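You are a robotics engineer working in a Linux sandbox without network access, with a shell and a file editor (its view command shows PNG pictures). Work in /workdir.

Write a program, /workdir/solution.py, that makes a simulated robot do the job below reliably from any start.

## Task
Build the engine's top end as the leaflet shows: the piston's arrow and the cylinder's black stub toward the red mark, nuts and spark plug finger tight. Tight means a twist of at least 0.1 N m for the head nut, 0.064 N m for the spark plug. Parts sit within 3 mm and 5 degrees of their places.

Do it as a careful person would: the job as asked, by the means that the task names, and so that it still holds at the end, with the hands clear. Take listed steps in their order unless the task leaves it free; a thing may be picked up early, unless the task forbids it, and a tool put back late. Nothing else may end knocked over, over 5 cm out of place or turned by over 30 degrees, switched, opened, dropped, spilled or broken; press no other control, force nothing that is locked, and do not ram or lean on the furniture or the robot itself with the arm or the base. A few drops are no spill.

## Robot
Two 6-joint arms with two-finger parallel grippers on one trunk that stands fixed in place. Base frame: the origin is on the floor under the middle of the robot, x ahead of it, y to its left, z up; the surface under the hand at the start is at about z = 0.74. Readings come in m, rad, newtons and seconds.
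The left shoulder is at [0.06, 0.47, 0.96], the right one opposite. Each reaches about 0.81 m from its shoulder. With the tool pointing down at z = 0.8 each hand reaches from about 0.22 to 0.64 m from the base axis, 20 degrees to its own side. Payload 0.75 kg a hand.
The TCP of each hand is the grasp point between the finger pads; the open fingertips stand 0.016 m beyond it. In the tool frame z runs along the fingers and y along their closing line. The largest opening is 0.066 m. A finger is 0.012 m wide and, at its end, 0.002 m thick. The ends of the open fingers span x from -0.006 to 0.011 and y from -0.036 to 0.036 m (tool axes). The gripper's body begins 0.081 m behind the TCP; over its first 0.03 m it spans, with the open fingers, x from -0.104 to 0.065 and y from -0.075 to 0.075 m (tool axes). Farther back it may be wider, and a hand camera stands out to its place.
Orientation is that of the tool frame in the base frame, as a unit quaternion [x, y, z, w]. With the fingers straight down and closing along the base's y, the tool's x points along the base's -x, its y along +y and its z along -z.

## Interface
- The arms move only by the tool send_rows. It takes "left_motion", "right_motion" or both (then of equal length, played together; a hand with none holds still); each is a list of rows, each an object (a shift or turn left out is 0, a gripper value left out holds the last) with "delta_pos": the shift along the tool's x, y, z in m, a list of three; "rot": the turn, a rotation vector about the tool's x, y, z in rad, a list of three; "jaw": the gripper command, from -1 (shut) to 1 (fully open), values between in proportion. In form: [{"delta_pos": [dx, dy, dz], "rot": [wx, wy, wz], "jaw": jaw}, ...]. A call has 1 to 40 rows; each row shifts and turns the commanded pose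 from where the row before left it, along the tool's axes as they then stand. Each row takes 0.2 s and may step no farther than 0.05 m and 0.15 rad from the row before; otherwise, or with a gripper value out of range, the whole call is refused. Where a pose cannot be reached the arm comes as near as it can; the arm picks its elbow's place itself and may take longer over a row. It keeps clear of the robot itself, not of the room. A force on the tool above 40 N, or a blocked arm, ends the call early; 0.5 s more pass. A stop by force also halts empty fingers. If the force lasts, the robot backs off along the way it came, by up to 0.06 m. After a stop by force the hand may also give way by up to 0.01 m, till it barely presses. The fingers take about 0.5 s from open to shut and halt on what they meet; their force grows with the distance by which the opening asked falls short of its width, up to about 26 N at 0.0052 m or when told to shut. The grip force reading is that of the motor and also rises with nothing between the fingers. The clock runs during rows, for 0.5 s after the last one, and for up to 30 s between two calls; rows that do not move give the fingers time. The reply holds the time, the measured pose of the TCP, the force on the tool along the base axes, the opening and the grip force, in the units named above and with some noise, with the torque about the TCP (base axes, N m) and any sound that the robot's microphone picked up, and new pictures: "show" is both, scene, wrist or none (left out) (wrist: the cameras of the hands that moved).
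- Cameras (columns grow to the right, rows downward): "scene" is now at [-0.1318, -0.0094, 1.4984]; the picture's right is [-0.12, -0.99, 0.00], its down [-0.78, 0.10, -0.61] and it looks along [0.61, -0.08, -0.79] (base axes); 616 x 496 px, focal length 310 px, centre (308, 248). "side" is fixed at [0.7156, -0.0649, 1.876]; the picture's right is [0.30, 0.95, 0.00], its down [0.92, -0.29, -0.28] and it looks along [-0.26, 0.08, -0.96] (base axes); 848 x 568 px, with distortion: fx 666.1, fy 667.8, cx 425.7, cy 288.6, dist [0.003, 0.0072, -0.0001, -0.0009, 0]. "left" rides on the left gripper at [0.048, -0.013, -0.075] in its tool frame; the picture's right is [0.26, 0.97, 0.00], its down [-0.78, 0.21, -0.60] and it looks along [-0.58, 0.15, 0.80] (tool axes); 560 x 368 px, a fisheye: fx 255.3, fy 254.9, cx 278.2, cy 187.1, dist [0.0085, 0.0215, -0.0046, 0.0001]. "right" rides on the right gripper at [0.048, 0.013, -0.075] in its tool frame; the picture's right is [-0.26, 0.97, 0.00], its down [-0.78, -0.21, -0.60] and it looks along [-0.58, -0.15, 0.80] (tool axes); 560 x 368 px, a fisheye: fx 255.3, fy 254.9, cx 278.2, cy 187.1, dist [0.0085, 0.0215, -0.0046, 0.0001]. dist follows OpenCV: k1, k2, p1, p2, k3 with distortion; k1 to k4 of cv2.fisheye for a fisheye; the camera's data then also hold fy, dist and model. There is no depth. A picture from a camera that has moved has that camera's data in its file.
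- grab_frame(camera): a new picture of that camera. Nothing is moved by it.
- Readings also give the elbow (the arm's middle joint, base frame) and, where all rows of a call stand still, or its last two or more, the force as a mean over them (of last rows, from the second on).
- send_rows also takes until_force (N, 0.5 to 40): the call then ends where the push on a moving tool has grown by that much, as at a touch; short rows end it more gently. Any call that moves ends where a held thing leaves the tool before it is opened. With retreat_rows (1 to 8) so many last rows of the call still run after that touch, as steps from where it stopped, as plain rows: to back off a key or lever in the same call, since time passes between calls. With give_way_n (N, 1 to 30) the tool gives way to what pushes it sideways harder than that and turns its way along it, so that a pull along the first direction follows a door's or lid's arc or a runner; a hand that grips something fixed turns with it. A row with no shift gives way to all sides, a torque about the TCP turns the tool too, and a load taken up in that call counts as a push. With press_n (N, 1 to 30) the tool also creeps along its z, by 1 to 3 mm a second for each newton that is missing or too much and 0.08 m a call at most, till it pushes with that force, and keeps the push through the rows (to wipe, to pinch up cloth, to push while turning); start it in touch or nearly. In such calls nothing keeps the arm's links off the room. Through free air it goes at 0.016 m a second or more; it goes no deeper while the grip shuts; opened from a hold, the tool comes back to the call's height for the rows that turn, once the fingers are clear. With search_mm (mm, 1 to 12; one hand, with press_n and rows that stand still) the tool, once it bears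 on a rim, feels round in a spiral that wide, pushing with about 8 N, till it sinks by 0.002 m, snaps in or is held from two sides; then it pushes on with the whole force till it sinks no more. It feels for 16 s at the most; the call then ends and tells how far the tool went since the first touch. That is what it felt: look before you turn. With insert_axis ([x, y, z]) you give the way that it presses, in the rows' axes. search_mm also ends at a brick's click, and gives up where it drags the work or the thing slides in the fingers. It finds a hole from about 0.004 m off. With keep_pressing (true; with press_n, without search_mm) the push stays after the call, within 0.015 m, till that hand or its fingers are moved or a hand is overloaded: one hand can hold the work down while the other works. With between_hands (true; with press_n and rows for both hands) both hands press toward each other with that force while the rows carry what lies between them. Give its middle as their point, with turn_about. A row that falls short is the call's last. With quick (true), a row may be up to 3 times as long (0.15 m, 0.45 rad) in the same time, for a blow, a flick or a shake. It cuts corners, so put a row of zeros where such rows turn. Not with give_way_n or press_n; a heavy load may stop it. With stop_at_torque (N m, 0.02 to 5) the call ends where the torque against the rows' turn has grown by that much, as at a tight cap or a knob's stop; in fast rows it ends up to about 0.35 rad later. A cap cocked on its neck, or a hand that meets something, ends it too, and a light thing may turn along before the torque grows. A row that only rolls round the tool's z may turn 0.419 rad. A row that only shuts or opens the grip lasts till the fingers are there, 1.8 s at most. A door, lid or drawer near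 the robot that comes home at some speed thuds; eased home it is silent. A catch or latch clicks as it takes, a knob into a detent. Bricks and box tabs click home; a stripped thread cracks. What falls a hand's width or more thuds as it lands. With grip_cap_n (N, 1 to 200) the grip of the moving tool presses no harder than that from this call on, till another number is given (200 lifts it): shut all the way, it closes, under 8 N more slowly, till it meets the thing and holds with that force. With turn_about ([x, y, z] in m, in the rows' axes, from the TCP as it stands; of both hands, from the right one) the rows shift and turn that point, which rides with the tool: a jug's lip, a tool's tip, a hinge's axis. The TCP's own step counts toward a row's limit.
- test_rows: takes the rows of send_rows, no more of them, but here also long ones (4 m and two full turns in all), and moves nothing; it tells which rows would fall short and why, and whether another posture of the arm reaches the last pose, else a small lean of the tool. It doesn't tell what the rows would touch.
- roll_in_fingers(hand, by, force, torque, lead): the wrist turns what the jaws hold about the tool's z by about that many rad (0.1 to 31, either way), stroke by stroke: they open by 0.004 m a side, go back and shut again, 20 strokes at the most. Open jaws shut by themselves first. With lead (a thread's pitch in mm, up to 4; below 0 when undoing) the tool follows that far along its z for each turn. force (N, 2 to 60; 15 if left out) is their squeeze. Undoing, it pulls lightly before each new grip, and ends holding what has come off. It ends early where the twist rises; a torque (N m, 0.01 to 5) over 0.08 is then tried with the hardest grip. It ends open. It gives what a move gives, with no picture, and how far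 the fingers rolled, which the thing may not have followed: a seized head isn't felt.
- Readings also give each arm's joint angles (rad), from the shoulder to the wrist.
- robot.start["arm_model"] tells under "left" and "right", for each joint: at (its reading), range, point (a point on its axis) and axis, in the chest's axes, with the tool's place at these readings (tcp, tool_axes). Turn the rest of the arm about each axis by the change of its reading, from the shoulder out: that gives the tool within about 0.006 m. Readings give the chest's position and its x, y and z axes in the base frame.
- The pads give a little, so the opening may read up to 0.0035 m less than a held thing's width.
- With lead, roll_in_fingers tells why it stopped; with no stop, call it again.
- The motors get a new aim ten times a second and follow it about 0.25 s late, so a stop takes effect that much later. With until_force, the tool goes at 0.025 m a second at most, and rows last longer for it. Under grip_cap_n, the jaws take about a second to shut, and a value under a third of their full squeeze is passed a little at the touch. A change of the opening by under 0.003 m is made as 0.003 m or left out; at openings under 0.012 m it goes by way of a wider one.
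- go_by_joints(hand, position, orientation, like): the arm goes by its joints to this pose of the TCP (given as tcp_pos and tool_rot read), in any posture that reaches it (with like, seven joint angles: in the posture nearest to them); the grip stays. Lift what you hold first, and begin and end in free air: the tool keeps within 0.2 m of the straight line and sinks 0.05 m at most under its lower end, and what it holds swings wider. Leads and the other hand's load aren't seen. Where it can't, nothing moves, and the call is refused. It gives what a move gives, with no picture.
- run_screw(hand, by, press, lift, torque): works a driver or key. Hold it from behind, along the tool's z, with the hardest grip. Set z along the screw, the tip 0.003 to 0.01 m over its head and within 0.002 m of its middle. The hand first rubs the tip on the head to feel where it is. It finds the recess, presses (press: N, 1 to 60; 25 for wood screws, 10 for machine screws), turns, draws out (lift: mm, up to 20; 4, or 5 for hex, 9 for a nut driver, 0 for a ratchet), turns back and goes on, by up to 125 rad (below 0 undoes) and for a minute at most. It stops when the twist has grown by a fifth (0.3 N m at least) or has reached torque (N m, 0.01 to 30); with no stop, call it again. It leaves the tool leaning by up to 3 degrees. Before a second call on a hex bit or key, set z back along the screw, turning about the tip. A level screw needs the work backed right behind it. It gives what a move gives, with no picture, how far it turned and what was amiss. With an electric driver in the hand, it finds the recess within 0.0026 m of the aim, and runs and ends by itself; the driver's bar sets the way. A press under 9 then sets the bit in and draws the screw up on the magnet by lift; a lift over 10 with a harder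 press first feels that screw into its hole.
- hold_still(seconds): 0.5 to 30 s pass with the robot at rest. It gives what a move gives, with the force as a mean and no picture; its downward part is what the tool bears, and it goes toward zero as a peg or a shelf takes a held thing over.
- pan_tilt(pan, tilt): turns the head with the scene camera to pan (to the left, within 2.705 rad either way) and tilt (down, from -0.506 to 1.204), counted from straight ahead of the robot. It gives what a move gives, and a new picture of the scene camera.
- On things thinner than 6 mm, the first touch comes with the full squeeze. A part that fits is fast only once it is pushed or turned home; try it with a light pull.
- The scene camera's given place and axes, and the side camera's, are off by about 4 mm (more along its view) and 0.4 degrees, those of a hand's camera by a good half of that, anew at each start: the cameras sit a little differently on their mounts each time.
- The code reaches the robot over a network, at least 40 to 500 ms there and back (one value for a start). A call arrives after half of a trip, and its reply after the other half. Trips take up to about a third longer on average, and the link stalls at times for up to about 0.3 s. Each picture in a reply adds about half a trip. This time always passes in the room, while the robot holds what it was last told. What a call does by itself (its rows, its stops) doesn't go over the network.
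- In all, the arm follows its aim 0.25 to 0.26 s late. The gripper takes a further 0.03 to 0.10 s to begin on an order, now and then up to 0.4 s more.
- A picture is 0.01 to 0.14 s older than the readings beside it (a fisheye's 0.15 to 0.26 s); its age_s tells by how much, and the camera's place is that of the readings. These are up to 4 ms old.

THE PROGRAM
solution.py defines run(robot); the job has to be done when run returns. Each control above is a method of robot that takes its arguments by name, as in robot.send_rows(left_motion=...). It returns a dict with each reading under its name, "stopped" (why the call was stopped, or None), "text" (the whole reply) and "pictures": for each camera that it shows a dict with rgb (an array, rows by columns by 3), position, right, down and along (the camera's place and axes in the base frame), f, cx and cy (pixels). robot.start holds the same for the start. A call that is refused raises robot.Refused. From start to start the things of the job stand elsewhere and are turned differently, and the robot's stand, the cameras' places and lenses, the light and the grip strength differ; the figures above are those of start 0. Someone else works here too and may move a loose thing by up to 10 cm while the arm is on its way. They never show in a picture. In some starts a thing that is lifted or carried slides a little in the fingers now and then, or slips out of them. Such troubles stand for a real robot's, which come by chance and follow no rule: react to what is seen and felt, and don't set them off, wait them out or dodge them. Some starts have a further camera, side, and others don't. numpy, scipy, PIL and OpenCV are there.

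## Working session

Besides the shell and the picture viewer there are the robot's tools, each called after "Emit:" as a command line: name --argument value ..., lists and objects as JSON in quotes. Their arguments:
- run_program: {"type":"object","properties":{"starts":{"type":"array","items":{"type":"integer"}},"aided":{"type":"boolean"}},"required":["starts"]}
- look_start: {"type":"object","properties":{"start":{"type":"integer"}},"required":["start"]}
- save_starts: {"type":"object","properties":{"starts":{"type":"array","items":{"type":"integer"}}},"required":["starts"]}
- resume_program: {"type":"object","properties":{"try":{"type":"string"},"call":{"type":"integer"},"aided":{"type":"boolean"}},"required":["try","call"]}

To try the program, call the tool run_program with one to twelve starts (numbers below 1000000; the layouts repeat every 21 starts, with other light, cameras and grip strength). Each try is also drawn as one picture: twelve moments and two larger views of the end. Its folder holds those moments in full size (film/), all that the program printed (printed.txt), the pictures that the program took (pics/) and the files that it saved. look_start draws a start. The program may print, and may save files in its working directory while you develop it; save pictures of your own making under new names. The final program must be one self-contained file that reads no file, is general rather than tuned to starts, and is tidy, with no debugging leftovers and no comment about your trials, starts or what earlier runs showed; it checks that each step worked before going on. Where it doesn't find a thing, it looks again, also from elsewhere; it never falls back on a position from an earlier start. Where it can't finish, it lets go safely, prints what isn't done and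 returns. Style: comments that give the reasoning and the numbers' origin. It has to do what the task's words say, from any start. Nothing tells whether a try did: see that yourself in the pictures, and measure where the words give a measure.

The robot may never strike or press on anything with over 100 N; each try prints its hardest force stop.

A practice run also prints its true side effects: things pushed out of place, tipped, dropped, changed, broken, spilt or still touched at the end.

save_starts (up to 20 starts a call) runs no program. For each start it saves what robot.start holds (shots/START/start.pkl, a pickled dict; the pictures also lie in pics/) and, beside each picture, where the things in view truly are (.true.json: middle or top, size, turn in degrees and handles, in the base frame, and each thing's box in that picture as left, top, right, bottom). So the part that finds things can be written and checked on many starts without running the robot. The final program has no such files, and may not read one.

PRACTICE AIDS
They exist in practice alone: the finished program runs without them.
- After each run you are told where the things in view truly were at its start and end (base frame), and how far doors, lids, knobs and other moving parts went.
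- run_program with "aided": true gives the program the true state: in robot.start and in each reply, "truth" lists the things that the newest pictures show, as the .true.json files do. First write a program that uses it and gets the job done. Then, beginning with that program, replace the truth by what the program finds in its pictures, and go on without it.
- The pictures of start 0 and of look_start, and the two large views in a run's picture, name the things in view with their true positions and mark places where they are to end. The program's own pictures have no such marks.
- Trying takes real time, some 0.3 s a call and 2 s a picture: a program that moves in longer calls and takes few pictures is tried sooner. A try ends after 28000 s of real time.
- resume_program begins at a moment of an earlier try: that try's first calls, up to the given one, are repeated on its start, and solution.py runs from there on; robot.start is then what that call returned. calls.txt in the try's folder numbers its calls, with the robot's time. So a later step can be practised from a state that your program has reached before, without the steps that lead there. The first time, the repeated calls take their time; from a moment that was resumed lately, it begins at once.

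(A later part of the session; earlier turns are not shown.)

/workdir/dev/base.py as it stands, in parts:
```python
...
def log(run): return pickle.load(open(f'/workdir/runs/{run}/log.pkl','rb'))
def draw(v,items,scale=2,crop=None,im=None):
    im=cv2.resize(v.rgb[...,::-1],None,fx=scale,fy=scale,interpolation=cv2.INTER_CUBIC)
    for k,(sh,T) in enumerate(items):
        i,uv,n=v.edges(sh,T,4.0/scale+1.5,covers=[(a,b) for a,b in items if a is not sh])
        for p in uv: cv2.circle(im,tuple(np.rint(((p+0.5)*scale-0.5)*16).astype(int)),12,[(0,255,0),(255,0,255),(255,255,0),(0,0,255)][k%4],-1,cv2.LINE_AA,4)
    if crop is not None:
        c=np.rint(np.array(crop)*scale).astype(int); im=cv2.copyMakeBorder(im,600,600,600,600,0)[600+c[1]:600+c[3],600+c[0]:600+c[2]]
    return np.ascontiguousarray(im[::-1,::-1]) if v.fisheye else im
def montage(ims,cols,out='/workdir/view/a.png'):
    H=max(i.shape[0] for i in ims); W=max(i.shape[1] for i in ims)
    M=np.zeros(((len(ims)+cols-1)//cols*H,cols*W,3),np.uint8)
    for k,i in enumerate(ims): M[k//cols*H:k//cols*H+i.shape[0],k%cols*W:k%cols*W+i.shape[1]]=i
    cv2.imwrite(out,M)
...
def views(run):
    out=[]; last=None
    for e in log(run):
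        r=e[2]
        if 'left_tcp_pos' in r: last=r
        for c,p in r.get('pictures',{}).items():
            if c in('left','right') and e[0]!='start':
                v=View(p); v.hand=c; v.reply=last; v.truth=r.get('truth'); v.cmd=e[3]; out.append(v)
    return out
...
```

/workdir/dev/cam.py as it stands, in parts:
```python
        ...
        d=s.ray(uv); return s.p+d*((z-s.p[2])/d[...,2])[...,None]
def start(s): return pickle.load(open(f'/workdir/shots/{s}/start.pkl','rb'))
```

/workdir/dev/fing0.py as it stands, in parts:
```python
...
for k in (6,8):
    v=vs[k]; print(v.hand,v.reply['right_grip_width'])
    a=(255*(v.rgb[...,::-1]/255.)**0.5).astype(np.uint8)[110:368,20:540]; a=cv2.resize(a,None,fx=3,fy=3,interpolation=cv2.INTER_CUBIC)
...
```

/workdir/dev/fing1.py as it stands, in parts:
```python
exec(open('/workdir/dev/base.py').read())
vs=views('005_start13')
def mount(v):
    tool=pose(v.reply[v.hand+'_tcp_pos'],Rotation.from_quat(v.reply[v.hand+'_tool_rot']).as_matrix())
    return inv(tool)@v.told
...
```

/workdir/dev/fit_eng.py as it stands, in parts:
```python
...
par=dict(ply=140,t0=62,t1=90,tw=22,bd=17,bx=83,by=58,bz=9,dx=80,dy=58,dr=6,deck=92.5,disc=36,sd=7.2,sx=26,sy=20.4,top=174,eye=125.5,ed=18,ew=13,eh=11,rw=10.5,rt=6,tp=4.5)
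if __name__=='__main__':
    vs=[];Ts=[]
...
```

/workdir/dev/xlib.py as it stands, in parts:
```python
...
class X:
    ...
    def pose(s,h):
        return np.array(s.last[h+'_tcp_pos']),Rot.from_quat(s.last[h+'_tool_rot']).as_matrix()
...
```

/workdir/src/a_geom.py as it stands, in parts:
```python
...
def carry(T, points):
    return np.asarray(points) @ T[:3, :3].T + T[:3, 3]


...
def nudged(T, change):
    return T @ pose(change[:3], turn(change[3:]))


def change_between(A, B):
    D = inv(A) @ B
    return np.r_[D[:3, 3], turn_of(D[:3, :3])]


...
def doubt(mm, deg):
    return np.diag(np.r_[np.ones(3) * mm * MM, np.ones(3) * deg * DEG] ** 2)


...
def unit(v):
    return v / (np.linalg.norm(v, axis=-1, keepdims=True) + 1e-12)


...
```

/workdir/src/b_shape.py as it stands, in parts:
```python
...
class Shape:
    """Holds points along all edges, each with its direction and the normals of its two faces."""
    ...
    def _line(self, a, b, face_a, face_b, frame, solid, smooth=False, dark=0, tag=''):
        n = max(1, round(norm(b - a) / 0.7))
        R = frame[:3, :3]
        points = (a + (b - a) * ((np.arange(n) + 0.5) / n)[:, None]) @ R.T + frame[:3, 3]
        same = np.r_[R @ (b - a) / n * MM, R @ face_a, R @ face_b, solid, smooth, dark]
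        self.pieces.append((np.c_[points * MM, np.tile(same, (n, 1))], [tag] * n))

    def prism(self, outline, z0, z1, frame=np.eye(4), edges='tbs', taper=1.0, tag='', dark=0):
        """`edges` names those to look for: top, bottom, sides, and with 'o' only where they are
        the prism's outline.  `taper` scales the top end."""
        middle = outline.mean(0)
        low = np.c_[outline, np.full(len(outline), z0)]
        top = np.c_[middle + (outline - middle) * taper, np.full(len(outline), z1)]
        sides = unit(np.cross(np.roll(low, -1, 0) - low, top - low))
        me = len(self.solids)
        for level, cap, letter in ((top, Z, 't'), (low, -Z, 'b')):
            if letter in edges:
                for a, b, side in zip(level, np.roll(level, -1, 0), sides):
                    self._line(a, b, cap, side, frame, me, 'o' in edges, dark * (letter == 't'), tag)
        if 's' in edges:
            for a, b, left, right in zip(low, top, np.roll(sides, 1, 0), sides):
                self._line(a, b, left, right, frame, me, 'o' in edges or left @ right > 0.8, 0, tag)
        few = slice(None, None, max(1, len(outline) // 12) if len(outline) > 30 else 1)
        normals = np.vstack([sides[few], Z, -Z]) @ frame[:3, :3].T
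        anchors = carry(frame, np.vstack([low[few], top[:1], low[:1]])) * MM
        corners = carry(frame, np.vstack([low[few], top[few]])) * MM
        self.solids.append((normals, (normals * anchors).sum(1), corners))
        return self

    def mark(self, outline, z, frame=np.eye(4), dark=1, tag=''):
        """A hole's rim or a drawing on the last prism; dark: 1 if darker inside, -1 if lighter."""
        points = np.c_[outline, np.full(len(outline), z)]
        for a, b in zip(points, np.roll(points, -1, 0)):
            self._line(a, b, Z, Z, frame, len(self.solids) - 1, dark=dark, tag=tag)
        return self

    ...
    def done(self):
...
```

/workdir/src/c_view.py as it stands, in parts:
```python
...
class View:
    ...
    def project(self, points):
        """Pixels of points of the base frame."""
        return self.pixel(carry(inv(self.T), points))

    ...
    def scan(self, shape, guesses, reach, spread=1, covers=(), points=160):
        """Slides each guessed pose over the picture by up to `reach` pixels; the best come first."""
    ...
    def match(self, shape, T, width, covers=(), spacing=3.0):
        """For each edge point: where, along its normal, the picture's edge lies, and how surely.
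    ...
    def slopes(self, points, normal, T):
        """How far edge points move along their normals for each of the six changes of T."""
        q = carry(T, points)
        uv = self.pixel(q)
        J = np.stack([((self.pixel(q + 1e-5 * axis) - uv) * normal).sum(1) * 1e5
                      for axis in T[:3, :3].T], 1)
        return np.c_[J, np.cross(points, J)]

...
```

```bash
cd /workdir; python3 - <<'E'
s=open('src/b_shape.py').read()
a=s.index("    def prism("); b=s.index("    def mark(")
s=s[:a]+'''    def block(self, low, top, frame=np.eye(4), edges='tbs', tag='', dark=0):
        """A convex solid between two loops of corners.  `edges` names those to look for: top,
        bottom, sides, and with 'o' only where they are the solid's outline."""
        middle = np.vstack([low, top]).mean(0)

        def outward(normals, anchors):
            return unit(normals) * np.sign((normals * (anchors - middle)).sum(-1, keepdims=True))

        sides = outward(np.cross(np.roll(low, -1, 0) - low, top - low), low)
        caps = [outward(np.cross(v, np.roll(v, -1, 0)).sum(0), v[0]) for v in (top, low)]
        me = len(self.solids)
        for level, cap, letter in zip((top, low), caps, 'tb'):
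            if letter in edges:
                for a, b, side in zip(level, np.roll(level, -1, 0), sides):
                    self._line(a, b, cap, side, frame, me, 'o' in edges, dark * (letter == 't'), tag)
        if 's' in edges:
            for a, b, left, right in zip(low, top, np.roll(sides, 1, 0), sides):
                self._line(a, b, left, right, frame, me, 'o' in edges or left @ right > 0.8, 0, tag)
        few = slice(None, None, len(low) // 12 if len(low) > 30 else 1)
        normals = np.vstack([sides[few], *caps]) @ frame[:3, :3].T
        anchors = carry(frame, np.vstack([low[few], top[:1], low[:1]])) * MM
        corners = carry(frame, np.vstack([low[few], top[few]])) * MM
        self.solids.append((normals, (normals * anchors).sum(1), corners))
        return self

    def prism(self, outline, z0, z1, frame=np.eye(4), edges='tbs', taper=1.0, tag='', dark=0):
        """An outline drawn out from z0 to z1; `taper` scales its top end."""
        middle = outline.mean(0)
        low = np.c_[outline, np.full(len(outline), z0)]
        top = np.c_[middle + (outline - middle) * taper, np.full(len(outline), z1)]
        return self.block(low, top, frame, edges, tag, dark)

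'''+s[b:]
open('src/b_shape.py','w').write(s)
E
cat > dev/fing2.py <<'E'
exec(open('/workdir/dev/base.py').read())
P0=dict(ax=7.8,az=18,bx=-0.8,bz=16.2,cx=-28.2,nx=20.0,i0=0.0,i1=0.112,o0=1.0,o1=0.41,oz=0)
def fingers(p,w):
    s=Shape()
    for sg in (-1,1):
        o=np.array([[p['ax'],p['az']],[p['bx'],p['bz']],[p['cx'],-51],[p['nx'],-41]])
        lo=np.c_[o[:,0],sg*(w/2+p['i0']+p['i1']*(17-o[:,1])),o[:,1]]; hi=np.c_[o[:,0],sg*(w/2+p['o0']+p['o1']*(17-o[:,1])),o[:,1]]
        s.block(lo,hi,edges='tbso')
        o=np.array([[19,-37],[-26,-45],[-28.5,-52],[-19,-80],[18,-80],[26,-52],[26.5,-46],[24,-40.5]])
        s.block(np.c_[o[:,0],o[:,0]*0+sg*(w/2+6.5),o[:,1]],np.c_[o[:,0],o[:,0]*0+sg*(w/2+26),o[:,1]],edges='')
    return s.done()
def mount(v,r,h):
    return inv(pose(r[h+'_tcp_pos'],Rotation.from_quat(r[h+'_tool_rot']).as_matrix()))@v.told
if __name__=='__main__':
    sh=fingers(P0,66); D=[]; ims=[]; vs=[];Ts=[]
    for s in range(40):
        d=pickle.load(open(f'shots/{s}/start.pkl','rb'))
        for h in ('left','right'):
            v=View(d['pictures'][h]); C=mount(v,d,h); T0=inv(C)
            gs=[T0@pose((0,0,dz)) for dz in (-0.003,0,0.003)]
            f=max((v.fit(sh,T,doubt(3,0.3),prior=T0,width=4) for _,T in v.scan(sh,gs,14,1)),key=lambda f:f.score)
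            c=change_between(T0,f.T); D.append(np.r_[c[:3]*1e3,c[3:]/DEG,f.score,np.sqrt(np.diag(f.cov))[:3]*1e3,C[:3,3]*1e3])
            if s<2: ims.append(draw(v,[(sh,f.T)],1.5))
    D=np.array(D)
    for k in (0,1): print(D[k::2].mean(0),'\n',D[k::2].std(0),D[k::2,6].min())
    montage(ims,2)
    for run in ('005_start13','005_start16'):
      for v in views(run)[:12]:
        w=v.reply[v.hand+'_grip_width']*1e3; sh=fingers(P0,w); T0=inv(mount(v,v.reply,v.hand))
        f=v.fit(sh,T0,doubt(3,0.3),width=5); c=change_between(T0,f.T); 
        if w>10: print(v.hand,w,c[:3]*1e3,c[3:]/DEG,round(f.score,2))
E
python3 dev/fing2.py
```

```text
[  0.294   0.181   0.366   0.364  -0.359   0.34    0.798   0.073   0.059   0.182  47.716 -12.7   -75.075] 
 [2.099 1.656 2.091 0.152 0.121 0.132 0.024 0.005 0.003 0.01  0.594 0.545 0.186] 0.7372880199051081
[  0.083  -0.162   0.68   -0.314  -0.354  -0.332   0.82    0.073   0.059   0.179  47.748  12.676 -74.717] 
 [2.298 1.494 2.421 0.155 0.138 0.134 0.025 0.005 0.003 0.011 0.437 0.361 0.138] 0.7684989829713208
left 65.9 [ 1.259 -2.243 -2.512] [ 0.448 -0.454  0.469] 0.82
left 50.0 [ 0.943 -2.052 -1.992] [ 0.498 -0.414  0.581] 0.82
left 33.099999999999994 [ 0.342 -2.043 -0.156] [ 0.611 -0.412  0.696] 0.89
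left 16.9 [-0.576 -1.693  2.307] [ 0.337 -0.473  0.606] 0.82
right 65.9 [-0.52  -0.409  2.421] [-0.245 -0.174 -0.503] 0.8
right 50.0 [-0.614 -0.583  3.033] [-0.298 -0.121 -0.492] 0.84
right 33.099999999999994 [-1.354 -0.545  4.591] [-0.378 -0.15  -0.645] 0.86
right 15.8 [-1.382 -0.404  4.659] [-0.194 -0.221 -0.481] 0.81
left 65.9 [-1.226  0.014 -0.801] [ 0.475 -0.443  0.488] 0.81
left 50.0 [-1.482  0.136 -0.044] [ 0.456 -0.468  0.555] 0.84
left 33.0 [-1.952  0.195  0.903] [ 0.393 -0.525  0.728] 0.76
left 16.0 [-2.529  0.265  2.848] [ 0.094 -0.553  0.418] 0.77
right 65.9 [ 0.323  1.362 -1.725] [-0.475 -0.437 -0.285] 0.73
right 50.0 [ 0.143  1.256 -0.97 ] [-0.646 -0.452 -0.423] 0.73
right 33.0 [-0.325  1.213  0.195] [-0.611 -0.512 -0.56 ] 0.76
right 16.9 [-0.963  1.113  1.706] [-0.464 -0.648 -0.386] 0.71
```

View /workdir/view/a.png

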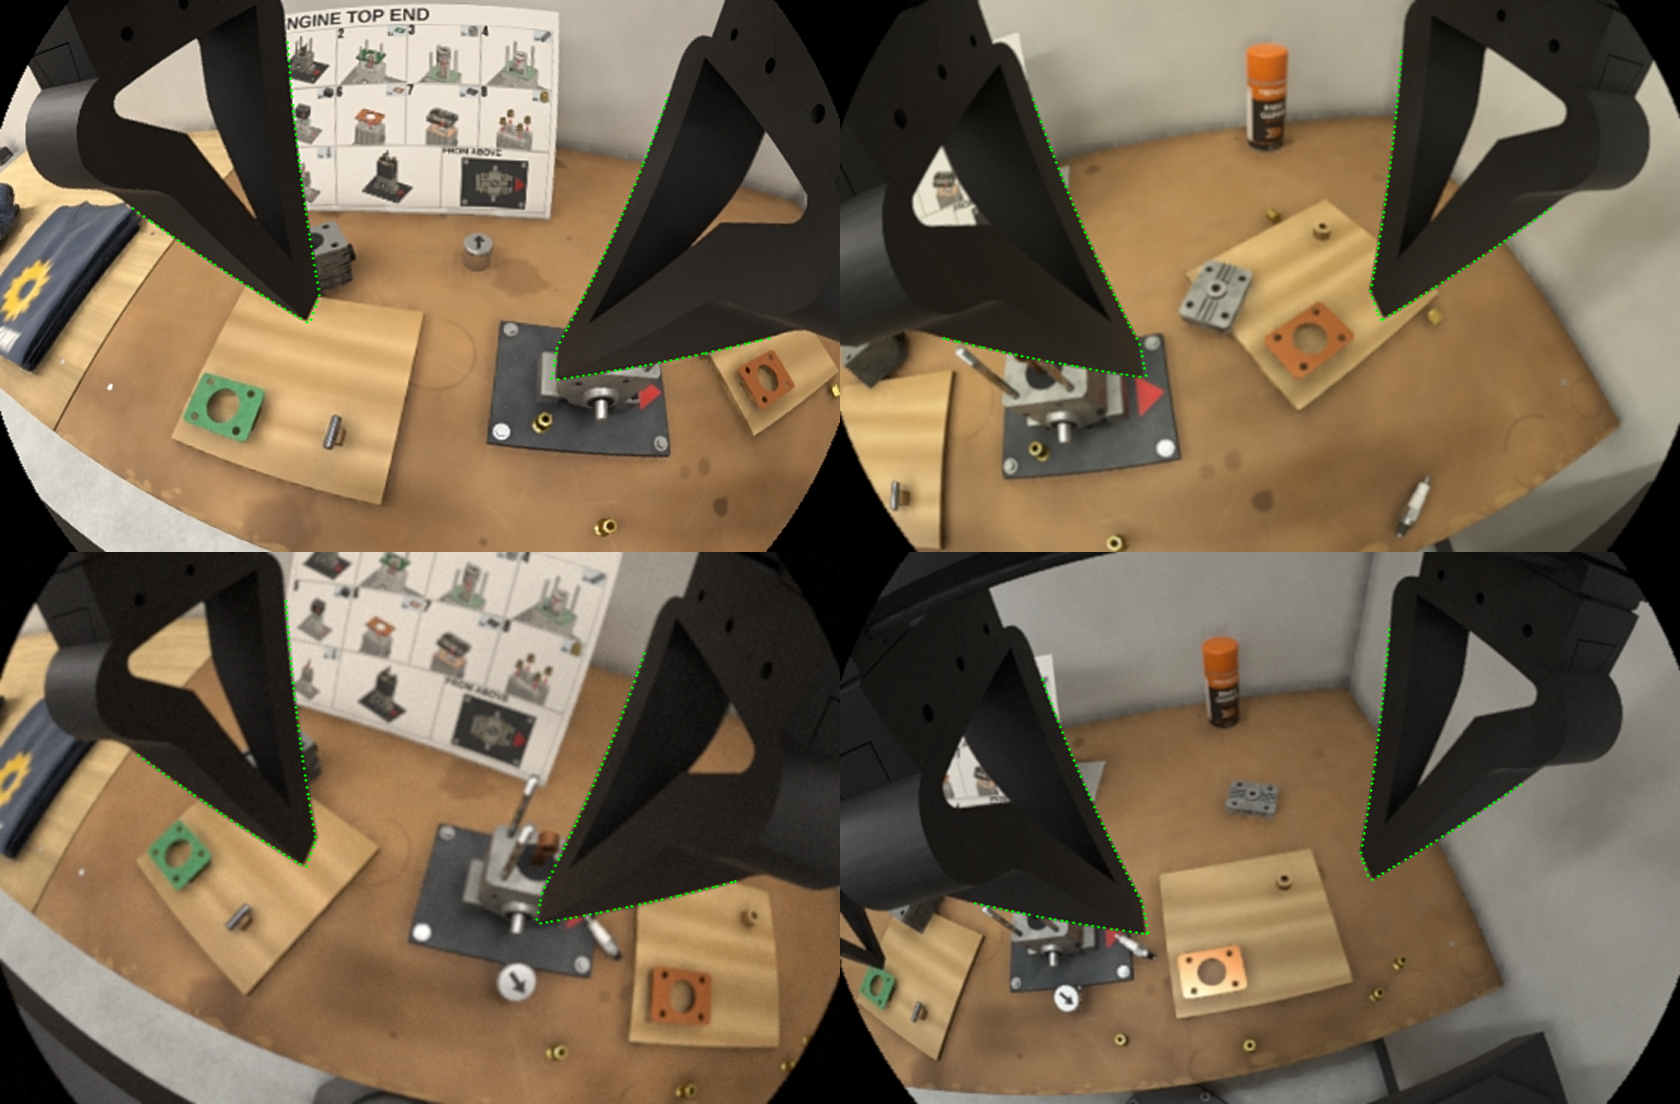

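```bash
cd /workdir; cat > dev/fing3.py <<'E'
exec(open('/workdir/dev/fing2.py').read().split("if __name__")[0])
G=[]
sh=fingers(P0,66)
for s in range(40):
    d=pickle.load(open(f'shots/{s}/start.pkl','rb'))
    for h in ('left','right'):
        v=View(d['pictures'][h]); T0=inv(mount(v,d,h))
        f=max((v.fit(sh,T,doubt(3,0.3),prior=T0,width=4) for _,T in v.scan(sh,[T0@pose((0,0,dz)) for dz in (-0.003,0,0.003)],14,1)),key=lambda f:f.score)
        G.append([T0,f.T,[(v,66.0)],1.0])
for run in ('005_start13','005_start16'):
    vs=views(run)[:12]
    for k in (0,6):
        v=vs[k]; T0=inv(mount(v,v.reply,v.hand)); f=v.fit(sh,T0,doubt(3,0.3),width=5)
        G.append([T0,f.T,[(u,u.reply[u.hand+'_grip_width']*1e3) for u in vs[k:k+5]],5.0])
par=dict(P0); free=['ax','az','bx','bz','cx','nx','i0','i1','o0','o1']; sc={k:(0.02 if k in('i1','o1') else 2.0) for k in free}
hold=np.linalg.inv(doubt(2,0.2))
for it in range(10):
    w=2.3 if it<3 else 1.0; cache={}
    def get(wd):
        if wd not in cache:
            s0=fingers(par,wd); alt=[]
            for k in free:
                for eps in (1e-4,-1e-4):
                    s2=fingers({**par,k:par[k]+eps*sc[k]},wd)
                    if len(s2.point)==len(s0.point): break
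                alt.append((s2.point-s0.point)/(eps*sc[k]))
            cache[wd]=s0,alt
        return cache[wd]
    H=np.diag([1/sc[k]**2 for k in free]); g=np.zeros(len(free)); keep=[]; S=[]
    for grp in G:
        T0,T,obs,wt=grp; A=hold.copy(); a=hold@change_between(T,T0); B=np.zeros((6,len(free)))
        for v,wd in obs:
            s0,alt=get(wd); i,nrm,miss,wg,tot=v.match(s0,T,w); wg=wg*wt; J=v.slopes(s0.point[i],nrm,T); K=np.stack([(J[:,:3]*x[i]).sum(1) for x in alt],1)
            A+=J.T@(J*wg[:,None]); a+=J.T@(wg*miss); B+=J.T@(K*wg[:,None]); H+=K.T@(K*wg[:,None]); g+=K.T@(wg*miss); S.append(np.minimum(tot,1).mean())
        H-=B.T@np.linalg.solve(A,B); g-=B.T@np.linalg.solve(A,a); keep.append((A,a,B))
    d=np.linalg.solve(H,g)
    for k,x in zip(free,d): par[k]+=x
    for grp,(A,a,B) in zip(G,keep): grp[1]=nudged(grp[1],np.linalg.solve(A,a-B@d))
print(np.mean(S),{k:round(float(x),3) for k,x in par.items()})
D=np.array([change_between(g[0],g[1]) for g in G[:80]])*np.r_[[1e3]*3,[1/DEG]*3]
for k in (0,1): print(D[k::2].mean(0),D[k::2].std(0))
for T0,T,obs,_ in G[80:82]:
    for v,wd in obs:
        f=v.fit(fingers(par,wd),T,doubt(3,0.3),width=2); print(wd,change_between(T,f.T)[:3]*1e3,round(f.score,2))
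M=np.array([inv(g[1])[:3,3] for g in G[:80]])*1e3; print(M[0::2].mean(0),M[0::2].std(0),M[1::2].mean(0),M[1::2].std(0))
E
python3 dev/fing3.py
```

```text
0.9076742142947952 {'ax': 8.394, 'az': 16.457, 'bx': -1.536, 'bz': 16.131, 'cx': -25.807, 'nx': 19.722, 'i0': -0.035, 'i1': 0.101, 'o0': 1.417, 'o1': 0.446, 'oz': 0.0}
[ 0.119 -0.018 -0.086  0.092 -0.009  0.073] [2.096 1.64  2.062 0.124 0.096 0.113]
[-0.088  0.044  0.221 -0.063 -0.003 -0.072] [2.291 1.474 2.356 0.138 0.114 0.125]
65.9 [ 0.135  0.008 -0.23 ] 0.93
50.0 [0.025 0.029 0.025] 0.92
33.099999999999994 [-0.231  0.085  0.659] 0.97
16.9 [-0.043  0.012  0.163] 0.96
6.1000000000000005 [-1.431  0.356  3.306] 0.95
65.9 [ 0.055 -0.01  -0.114] 0.89
50.0 [-0.021 -0.032  0.065] 0.91
33.099999999999994 [-0.203 -0.086  0.5  ] 0.93
15.8 [ 1.057  0.347 -2.598] 0.9
6.1000000000000005 [-0.285 -0.083  0.615] 0.92
[ 47.569 -12.862 -74.976] [1.972 1.548 2.068] [ 47.816  12.772 -74.926] [2.225 1.494 2.389]
```

```bash
cd /workdir; cat > dev/closeups.py <<'E'
exec(open('/workdir/dev/base.py').read())
def partviews(run):
    out=[]; th=None; last=None
    for e in log(run):
        r=e[2]
        if 'thing' in e[1]: th=e[1]['thing']
        if 'left_tcp_pos' in r: last=r
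        for c,p in r.get('pictures',{}).items():
            if th and c in('left','right'):
                v=View(p); v.hand=c; v.reply=last; v.thing=th; v.run=run; out.append(v)
    return out
if __name__=='__main__':
    vs=partviews('005_start13')+partviews('005_start16'); ims=[]
    for name,n,hw in (('piston',4,55),('wrist pin',4,45),('head nut',4,35),('spark plug',4,75),('finned cylinder',2,110),('cylinder head',2,100)):
        c=[v for v in vs if v.thing['name']==name]; c=[c[int(k*len(c)/n+1)%len(c)] for k in range(n)]
        for v in c:
            u=v.project(np.array(v.thing['centre'])); im=draw(v,[],200/hw,(u[0]-hw,u[1]-hw,u[0]+hw,u[1]+hw)); ims.append(im[:400,:400])
    montage(ims,4)
E
python3 dev/closeups.py
```

```text
(no output)
```

View /workdir/view/a.png

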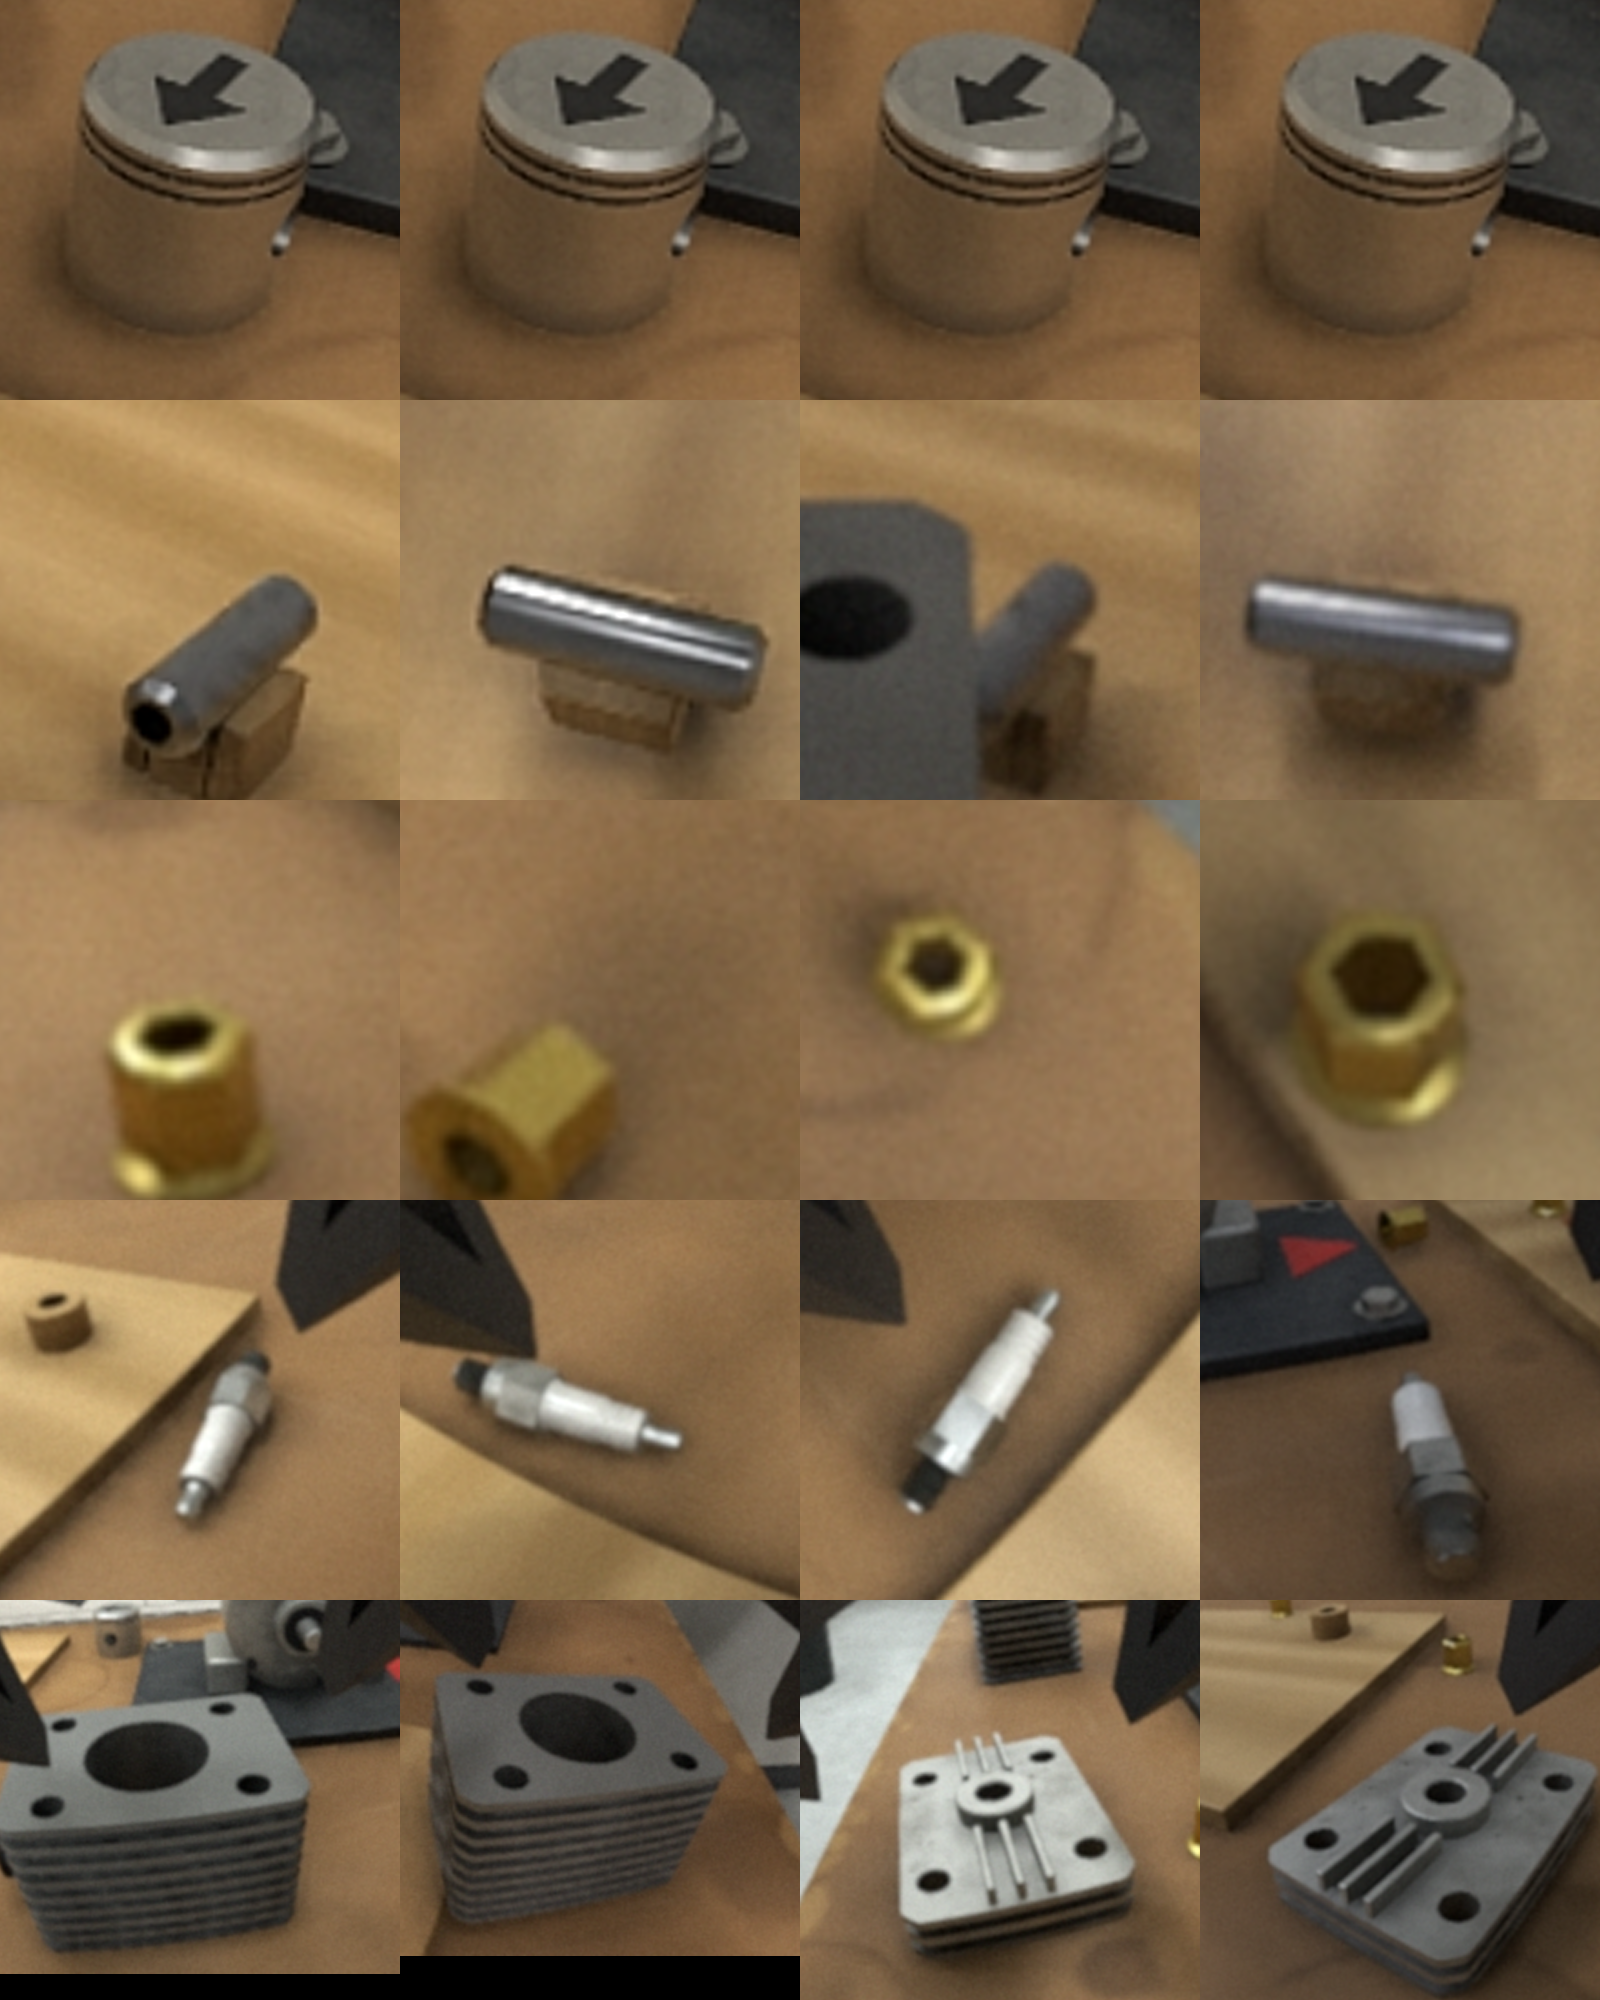

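```bash
cd /workdir; ls; ls src dev runs; wc -l src/*.py dev/*.py
```

```text
dev
pics
runs
shots
solution.py
src
start0
view
dev:
base.py
cam.py
campose.pkl
closeups.py
eng.pkl
fing0.py
fing1.py
fing2.py
fing3.py
fit_eng.py
fr.py
fr2.py
kin.py
kinerr.py
mont.py
rect.py
summ.py
tau.py
top.py
v.py
xlib.py

runs:
003_start0
004_start0
004_start2
004_start8
005_start13
005_start16

src:
a_geom.py
b_shape.py
c_view.py
  115 src/a_geom.py
  118 src/b_shape.py
  196 src/c_view.py
   59 dev/base.py
   35 dev/cam.py
   18 dev/closeups.py
   11 dev/fing0.py
   36 dev/fing1.py
   31 dev/fing2.py
   45 dev/fing3.py
   36 dev/fit_eng.py
    9 dev/fr.py
    8 dev/fr2.py
   23 dev/kin.py
   39 dev/kinerr.py
   15 dev/mont.py
   15 dev/rect.py
   10 dev/summ.py
   17 dev/tau.py
   14 dev/top.py
    6 dev/v.py
   43 dev/xlib.py
  899 total
```

```bash
cd /workdir; cat src/a_geom.py src/b_shape.py
```

```text
import time

import cv2
import numpy as np
from scipy import ndimage
from scipy.spatial.transform import Rotation

MM = 1e-3
DEG = np.pi / 180
X, Y, Z = np.eye(3)


# ----------------------------------------------------------------------------------------------
# Poses are 4 x 4 matrices.  A small change of pose is a six-vector (shift, turn) in the pose's
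# own axes, and the doubt about a pose is the covariance of such a vector.
# ----------------------------------------------------------------------------------------------

def turn(v):
    return Rotation.from_rotvec(v).as_matrix()


def turn_of(R):
    return Rotation.from_matrix(R).as_rotvec()


def rx(a):
    c, s = np.cos(a), np.sin(a)
    return np.array([[1.0, 0, 0], [0, c, -s], [0, s, c]])


def ry(a):
    c, s = np.cos(a), np.sin(a)
    return np.array([[c, 0, s], [0, 1.0, 0], [-s, 0, c]])


def rz(a):
    c, s = np.cos(a), np.sin(a)
    return np.array([[c, -s, 0], [s, c, 0], [0, 0, 1.0]])


def pose(p=(0, 0, 0), R=None):
    T = np.eye(4)
    T[:3, 3] = p
    if R is not None:
        T[:3, :3] = R
    return T


def inv(T):
    return pose(-T[:3, :3].T @ T[:3, 3], T[:3, :3].T)


def carry(T, points):
    return np.asarray(points) @ T[:3, :3].T + T[:3, 3]


def shifted(T, by):
    return pose(T[:3, 3] + by, T[:3, :3])


def nudged(T, change):
    return T @ pose(change[:3], turn(change[3:]))


def change_between(A, B):
    D = inv(A) @ B
    return np.r_[D[:3, 3], turn_of(D[:3, :3])]


def skew(v):
    return np.array([[0, -v[2], v[1]], [v[2], 0, -v[0]], [-v[1], v[0], 0]])


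def adjoint(T):
    """Takes a small change given in the axes of T to the axes in which T itself is given."""
    A = np.zeros((6, 6))
    A[:3, :3] = A[3:, 3:] = T[:3, :3]
    A[:3, 3:] = skew(T[:3, 3]) @ T[:3, :3]
    return A


def doubt(mm, deg):
    return np.diag(np.r_[np.ones(3) * mm * MM, np.ones(3) * deg * DEG] ** 2)


def doubt_at(cov, T):
    """The doubt that a pose passes on to the frame T which rides on it."""
    A = adjoint(inv(T))
    return A @ cov @ A.T


def unit(v):
    return v / (np.linalg.norm(v, axis=-1, keepdims=True) + 1e-12)


def norm(v):
    return float(np.linalg.norm(v))


def angle_between(a, b):
    return float(np.arccos(np.clip(unit(a) @ unit(b), -1, 1)))


def wrap(a, period=2 * np.pi):
    return (a + period / 2) % period - period / 2


def heading(v):
    return float(np.arctan2(v[1], v[0]))


def swing(a, b):
    """The least turn that takes direction a to direction b."""
    return turn(unit(np.cross(a, b)) * angle_between(a, b))


# ----------------------------------------------------------------------------------------------
# Shapes: unions of convex prisms, with lines drawn on their faces.  Sizes are given in mm.
# ----------------------------------------------------------------------------------------------

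def ring(d, n=40, at=(0, 0), phase=0.0):
    a = phase + np.arange(n) * 2 * np.pi / n
    return np.c_[np.cos(a), np.sin(a)] * d / 2 + at


def hexagon(flats):
    """Corners on the x axis, so two of the flats face along y."""
    return ring(flats / np.cos(np.pi / 6), 6)


def box(lx, ly, r=0.0, at=(0, 0)):
    signs = np.array([[1, 1], [-1, 1], [-1, -1], [1, -1]])
    arcs = []
    for k, s in enumerate(signs):
        a = (k + np.linspace(0, 1, 7 if r else 1)) * np.pi / 2
        arcs.append(s * [lx / 2 - r, ly / 2 - r] + r * np.c_[np.cos(a), np.sin(a)])
    return np.vstack(arcs) + at


ALONG_X = pose(R=ry(np.pi / 2))
ALONG_Y = pose(R=rx(-np.pi / 2))


class Shape:
    """Holds points along all edges, each with its direction and the normals of its two faces."""

    def __init__(self):
        self.pieces, self.solids = [], []

    def _line(self, a, b, face_a, face_b, frame, solid, smooth=False, dark=0, tag=''):
        n = max(1, round(norm(b - a) / 0.7))
        R = frame[:3, :3]
        points = (a + (b - a) * ((np.arange(n) + 0.5) / n)[:, None]) @ R.T + frame[:3, 3]
        same = np.r_[R @ (b - a) / n * MM, R @ face_a, R @ face_b, solid, smooth, dark]
        self.pieces.append((np.c_[points * MM, np.tile(same, (n, 1))], [tag] * n))

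    def block(self, low, top, frame=np.eye(4), edges='tbs', tag='', dark=0):
        """A convex solid between two loops of corners.  `edges` names those to look for: top,
        bottom, sides, and with 'o' only where they are the solid's outline."""
        middle = np.vstack([low, top]).mean(0)

        def outward(normals, anchors):
            return unit(normals) * np.sign((normals * (anchors - middle)).sum(-1, keepdims=True))

        sides = outward(np.cross(np.roll(low, -1, 0) - low, top - low), low)
        caps = [outward(np.cross(v, np.roll(v, -1, 0)).sum(0), v[0]) for v in (top, low)]
        me = len(self.solids)
        for level, cap, letter in zip((top, low), caps, 'tb'):
            if letter in edges:
                for a, b, side in zip(level, np.roll(level, -1, 0), sides):
                    self._line(a, b, cap, side, frame, me, 'o' in edges, dark * (letter == 't'), tag)
        if 's' in edges:
            for a, b, left, right in zip(low, top, np.roll(sides, 1, 0), sides):
                self._line(a, b, left, right, frame, me, 'o' in edges or left @ right > 0.8, 0, tag)
        few = slice(None, None, len(low) // 12 if len(low) > 30 else 1)
        normals = np.vstack([sides[few], *caps]) @ frame[:3, :3].T
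        anchors = carry(frame, np.vstack([low[few], top[:1], low[:1]])) * MM
        corners = carry(frame, np.vstack([low[few], top[few]])) * MM
        self.solids.append((normals, (normals * anchors).sum(1), corners))
        return self

    def prism(self, outline, z0, z1, frame=np.eye(4), edges='tbs', taper=1.0, tag='', dark=0):
        """An outline drawn out from z0 to z1; `taper` scales its top end."""
        middle = outline.mean(0)
        low = np.c_[outline, np.full(len(outline), z0)]
        top = np.c_[middle + (outline - middle) * taper, np.full(len(outline), z1)]
        return self.block(low, top, frame, edges, tag, dark)

    def mark(self, outline, z, frame=np.eye(4), dark=1, tag=''):
        """A hole's rim or a drawing on the last prism; dark: 1 if darker inside, -1 if lighter."""
        points = np.c_[outline, np.full(len(outline), z)]
        for a, b in zip(points, np.roll(points, -1, 0)):
            self._line(a, b, Z, Z, frame, len(self.solids) - 1, dark=dark, tag=tag)
        return self

    def add(self, other, z):
        """Takes in another shape, raised by z mm."""
        for rows, tags in other.pieces:
            rows = rows.copy()
            rows[:, 2] += z * MM
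            rows[:, 12] += len(self.solids)
            self.pieces.append((rows, tags))
        for normals, offsets, corners in other.solids:
            self.solids.append((normals, offsets + normals[:, 2] * z * MM, corners + Z * z * MM))
        return self

    def done(self):
        rows = np.vstack([r for r, _ in self.pieces])
        self.tag = np.concatenate([t for _, t in self.pieces])
        self.point, self.step = rows[:, 0:3], rows[:, 3:6]
        self.face_a, self.face_b = rows[:, 6:9], rows[:, 9:12]
        self.solid, self.smooth, self.dark = rows[:, 12].astype(int), rows[:, 13] > 0, rows[:, 14]
        self.corners = np.vstack([c for _, _, c in self.solids])
        return self

    def hides(self, eye, points, grow, own=None):
        """Which points lie behind or in the shape (grown by `grow`), seen from `eye`."""
        hidden = np.zeros(len(points), bool)
        rays = points - eye
        for k, (normals, offsets, _) in enumerate(self.solids):
            rate = rays @ normals.T
            rate[np.abs(rate) < 1e-12] = 1e-12
            t = (offsets + grow - normals @ eye) / rate
            enter = np.where(rate < 0, t, 0.0).max(1)
            leave = np.where(rate > 0, t, 1.0).min(1)
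            hit = enter < leave
            hidden |= hit if own is None else hit & (own != k)
        return hidden

    def distance(self, points):
        """Distance of points from the shape; too small near its edges, which errs to safety."""
        return np.min([(points @ n.T - d).max(-1) for n, d, _ in self.solids], axis=0)
```

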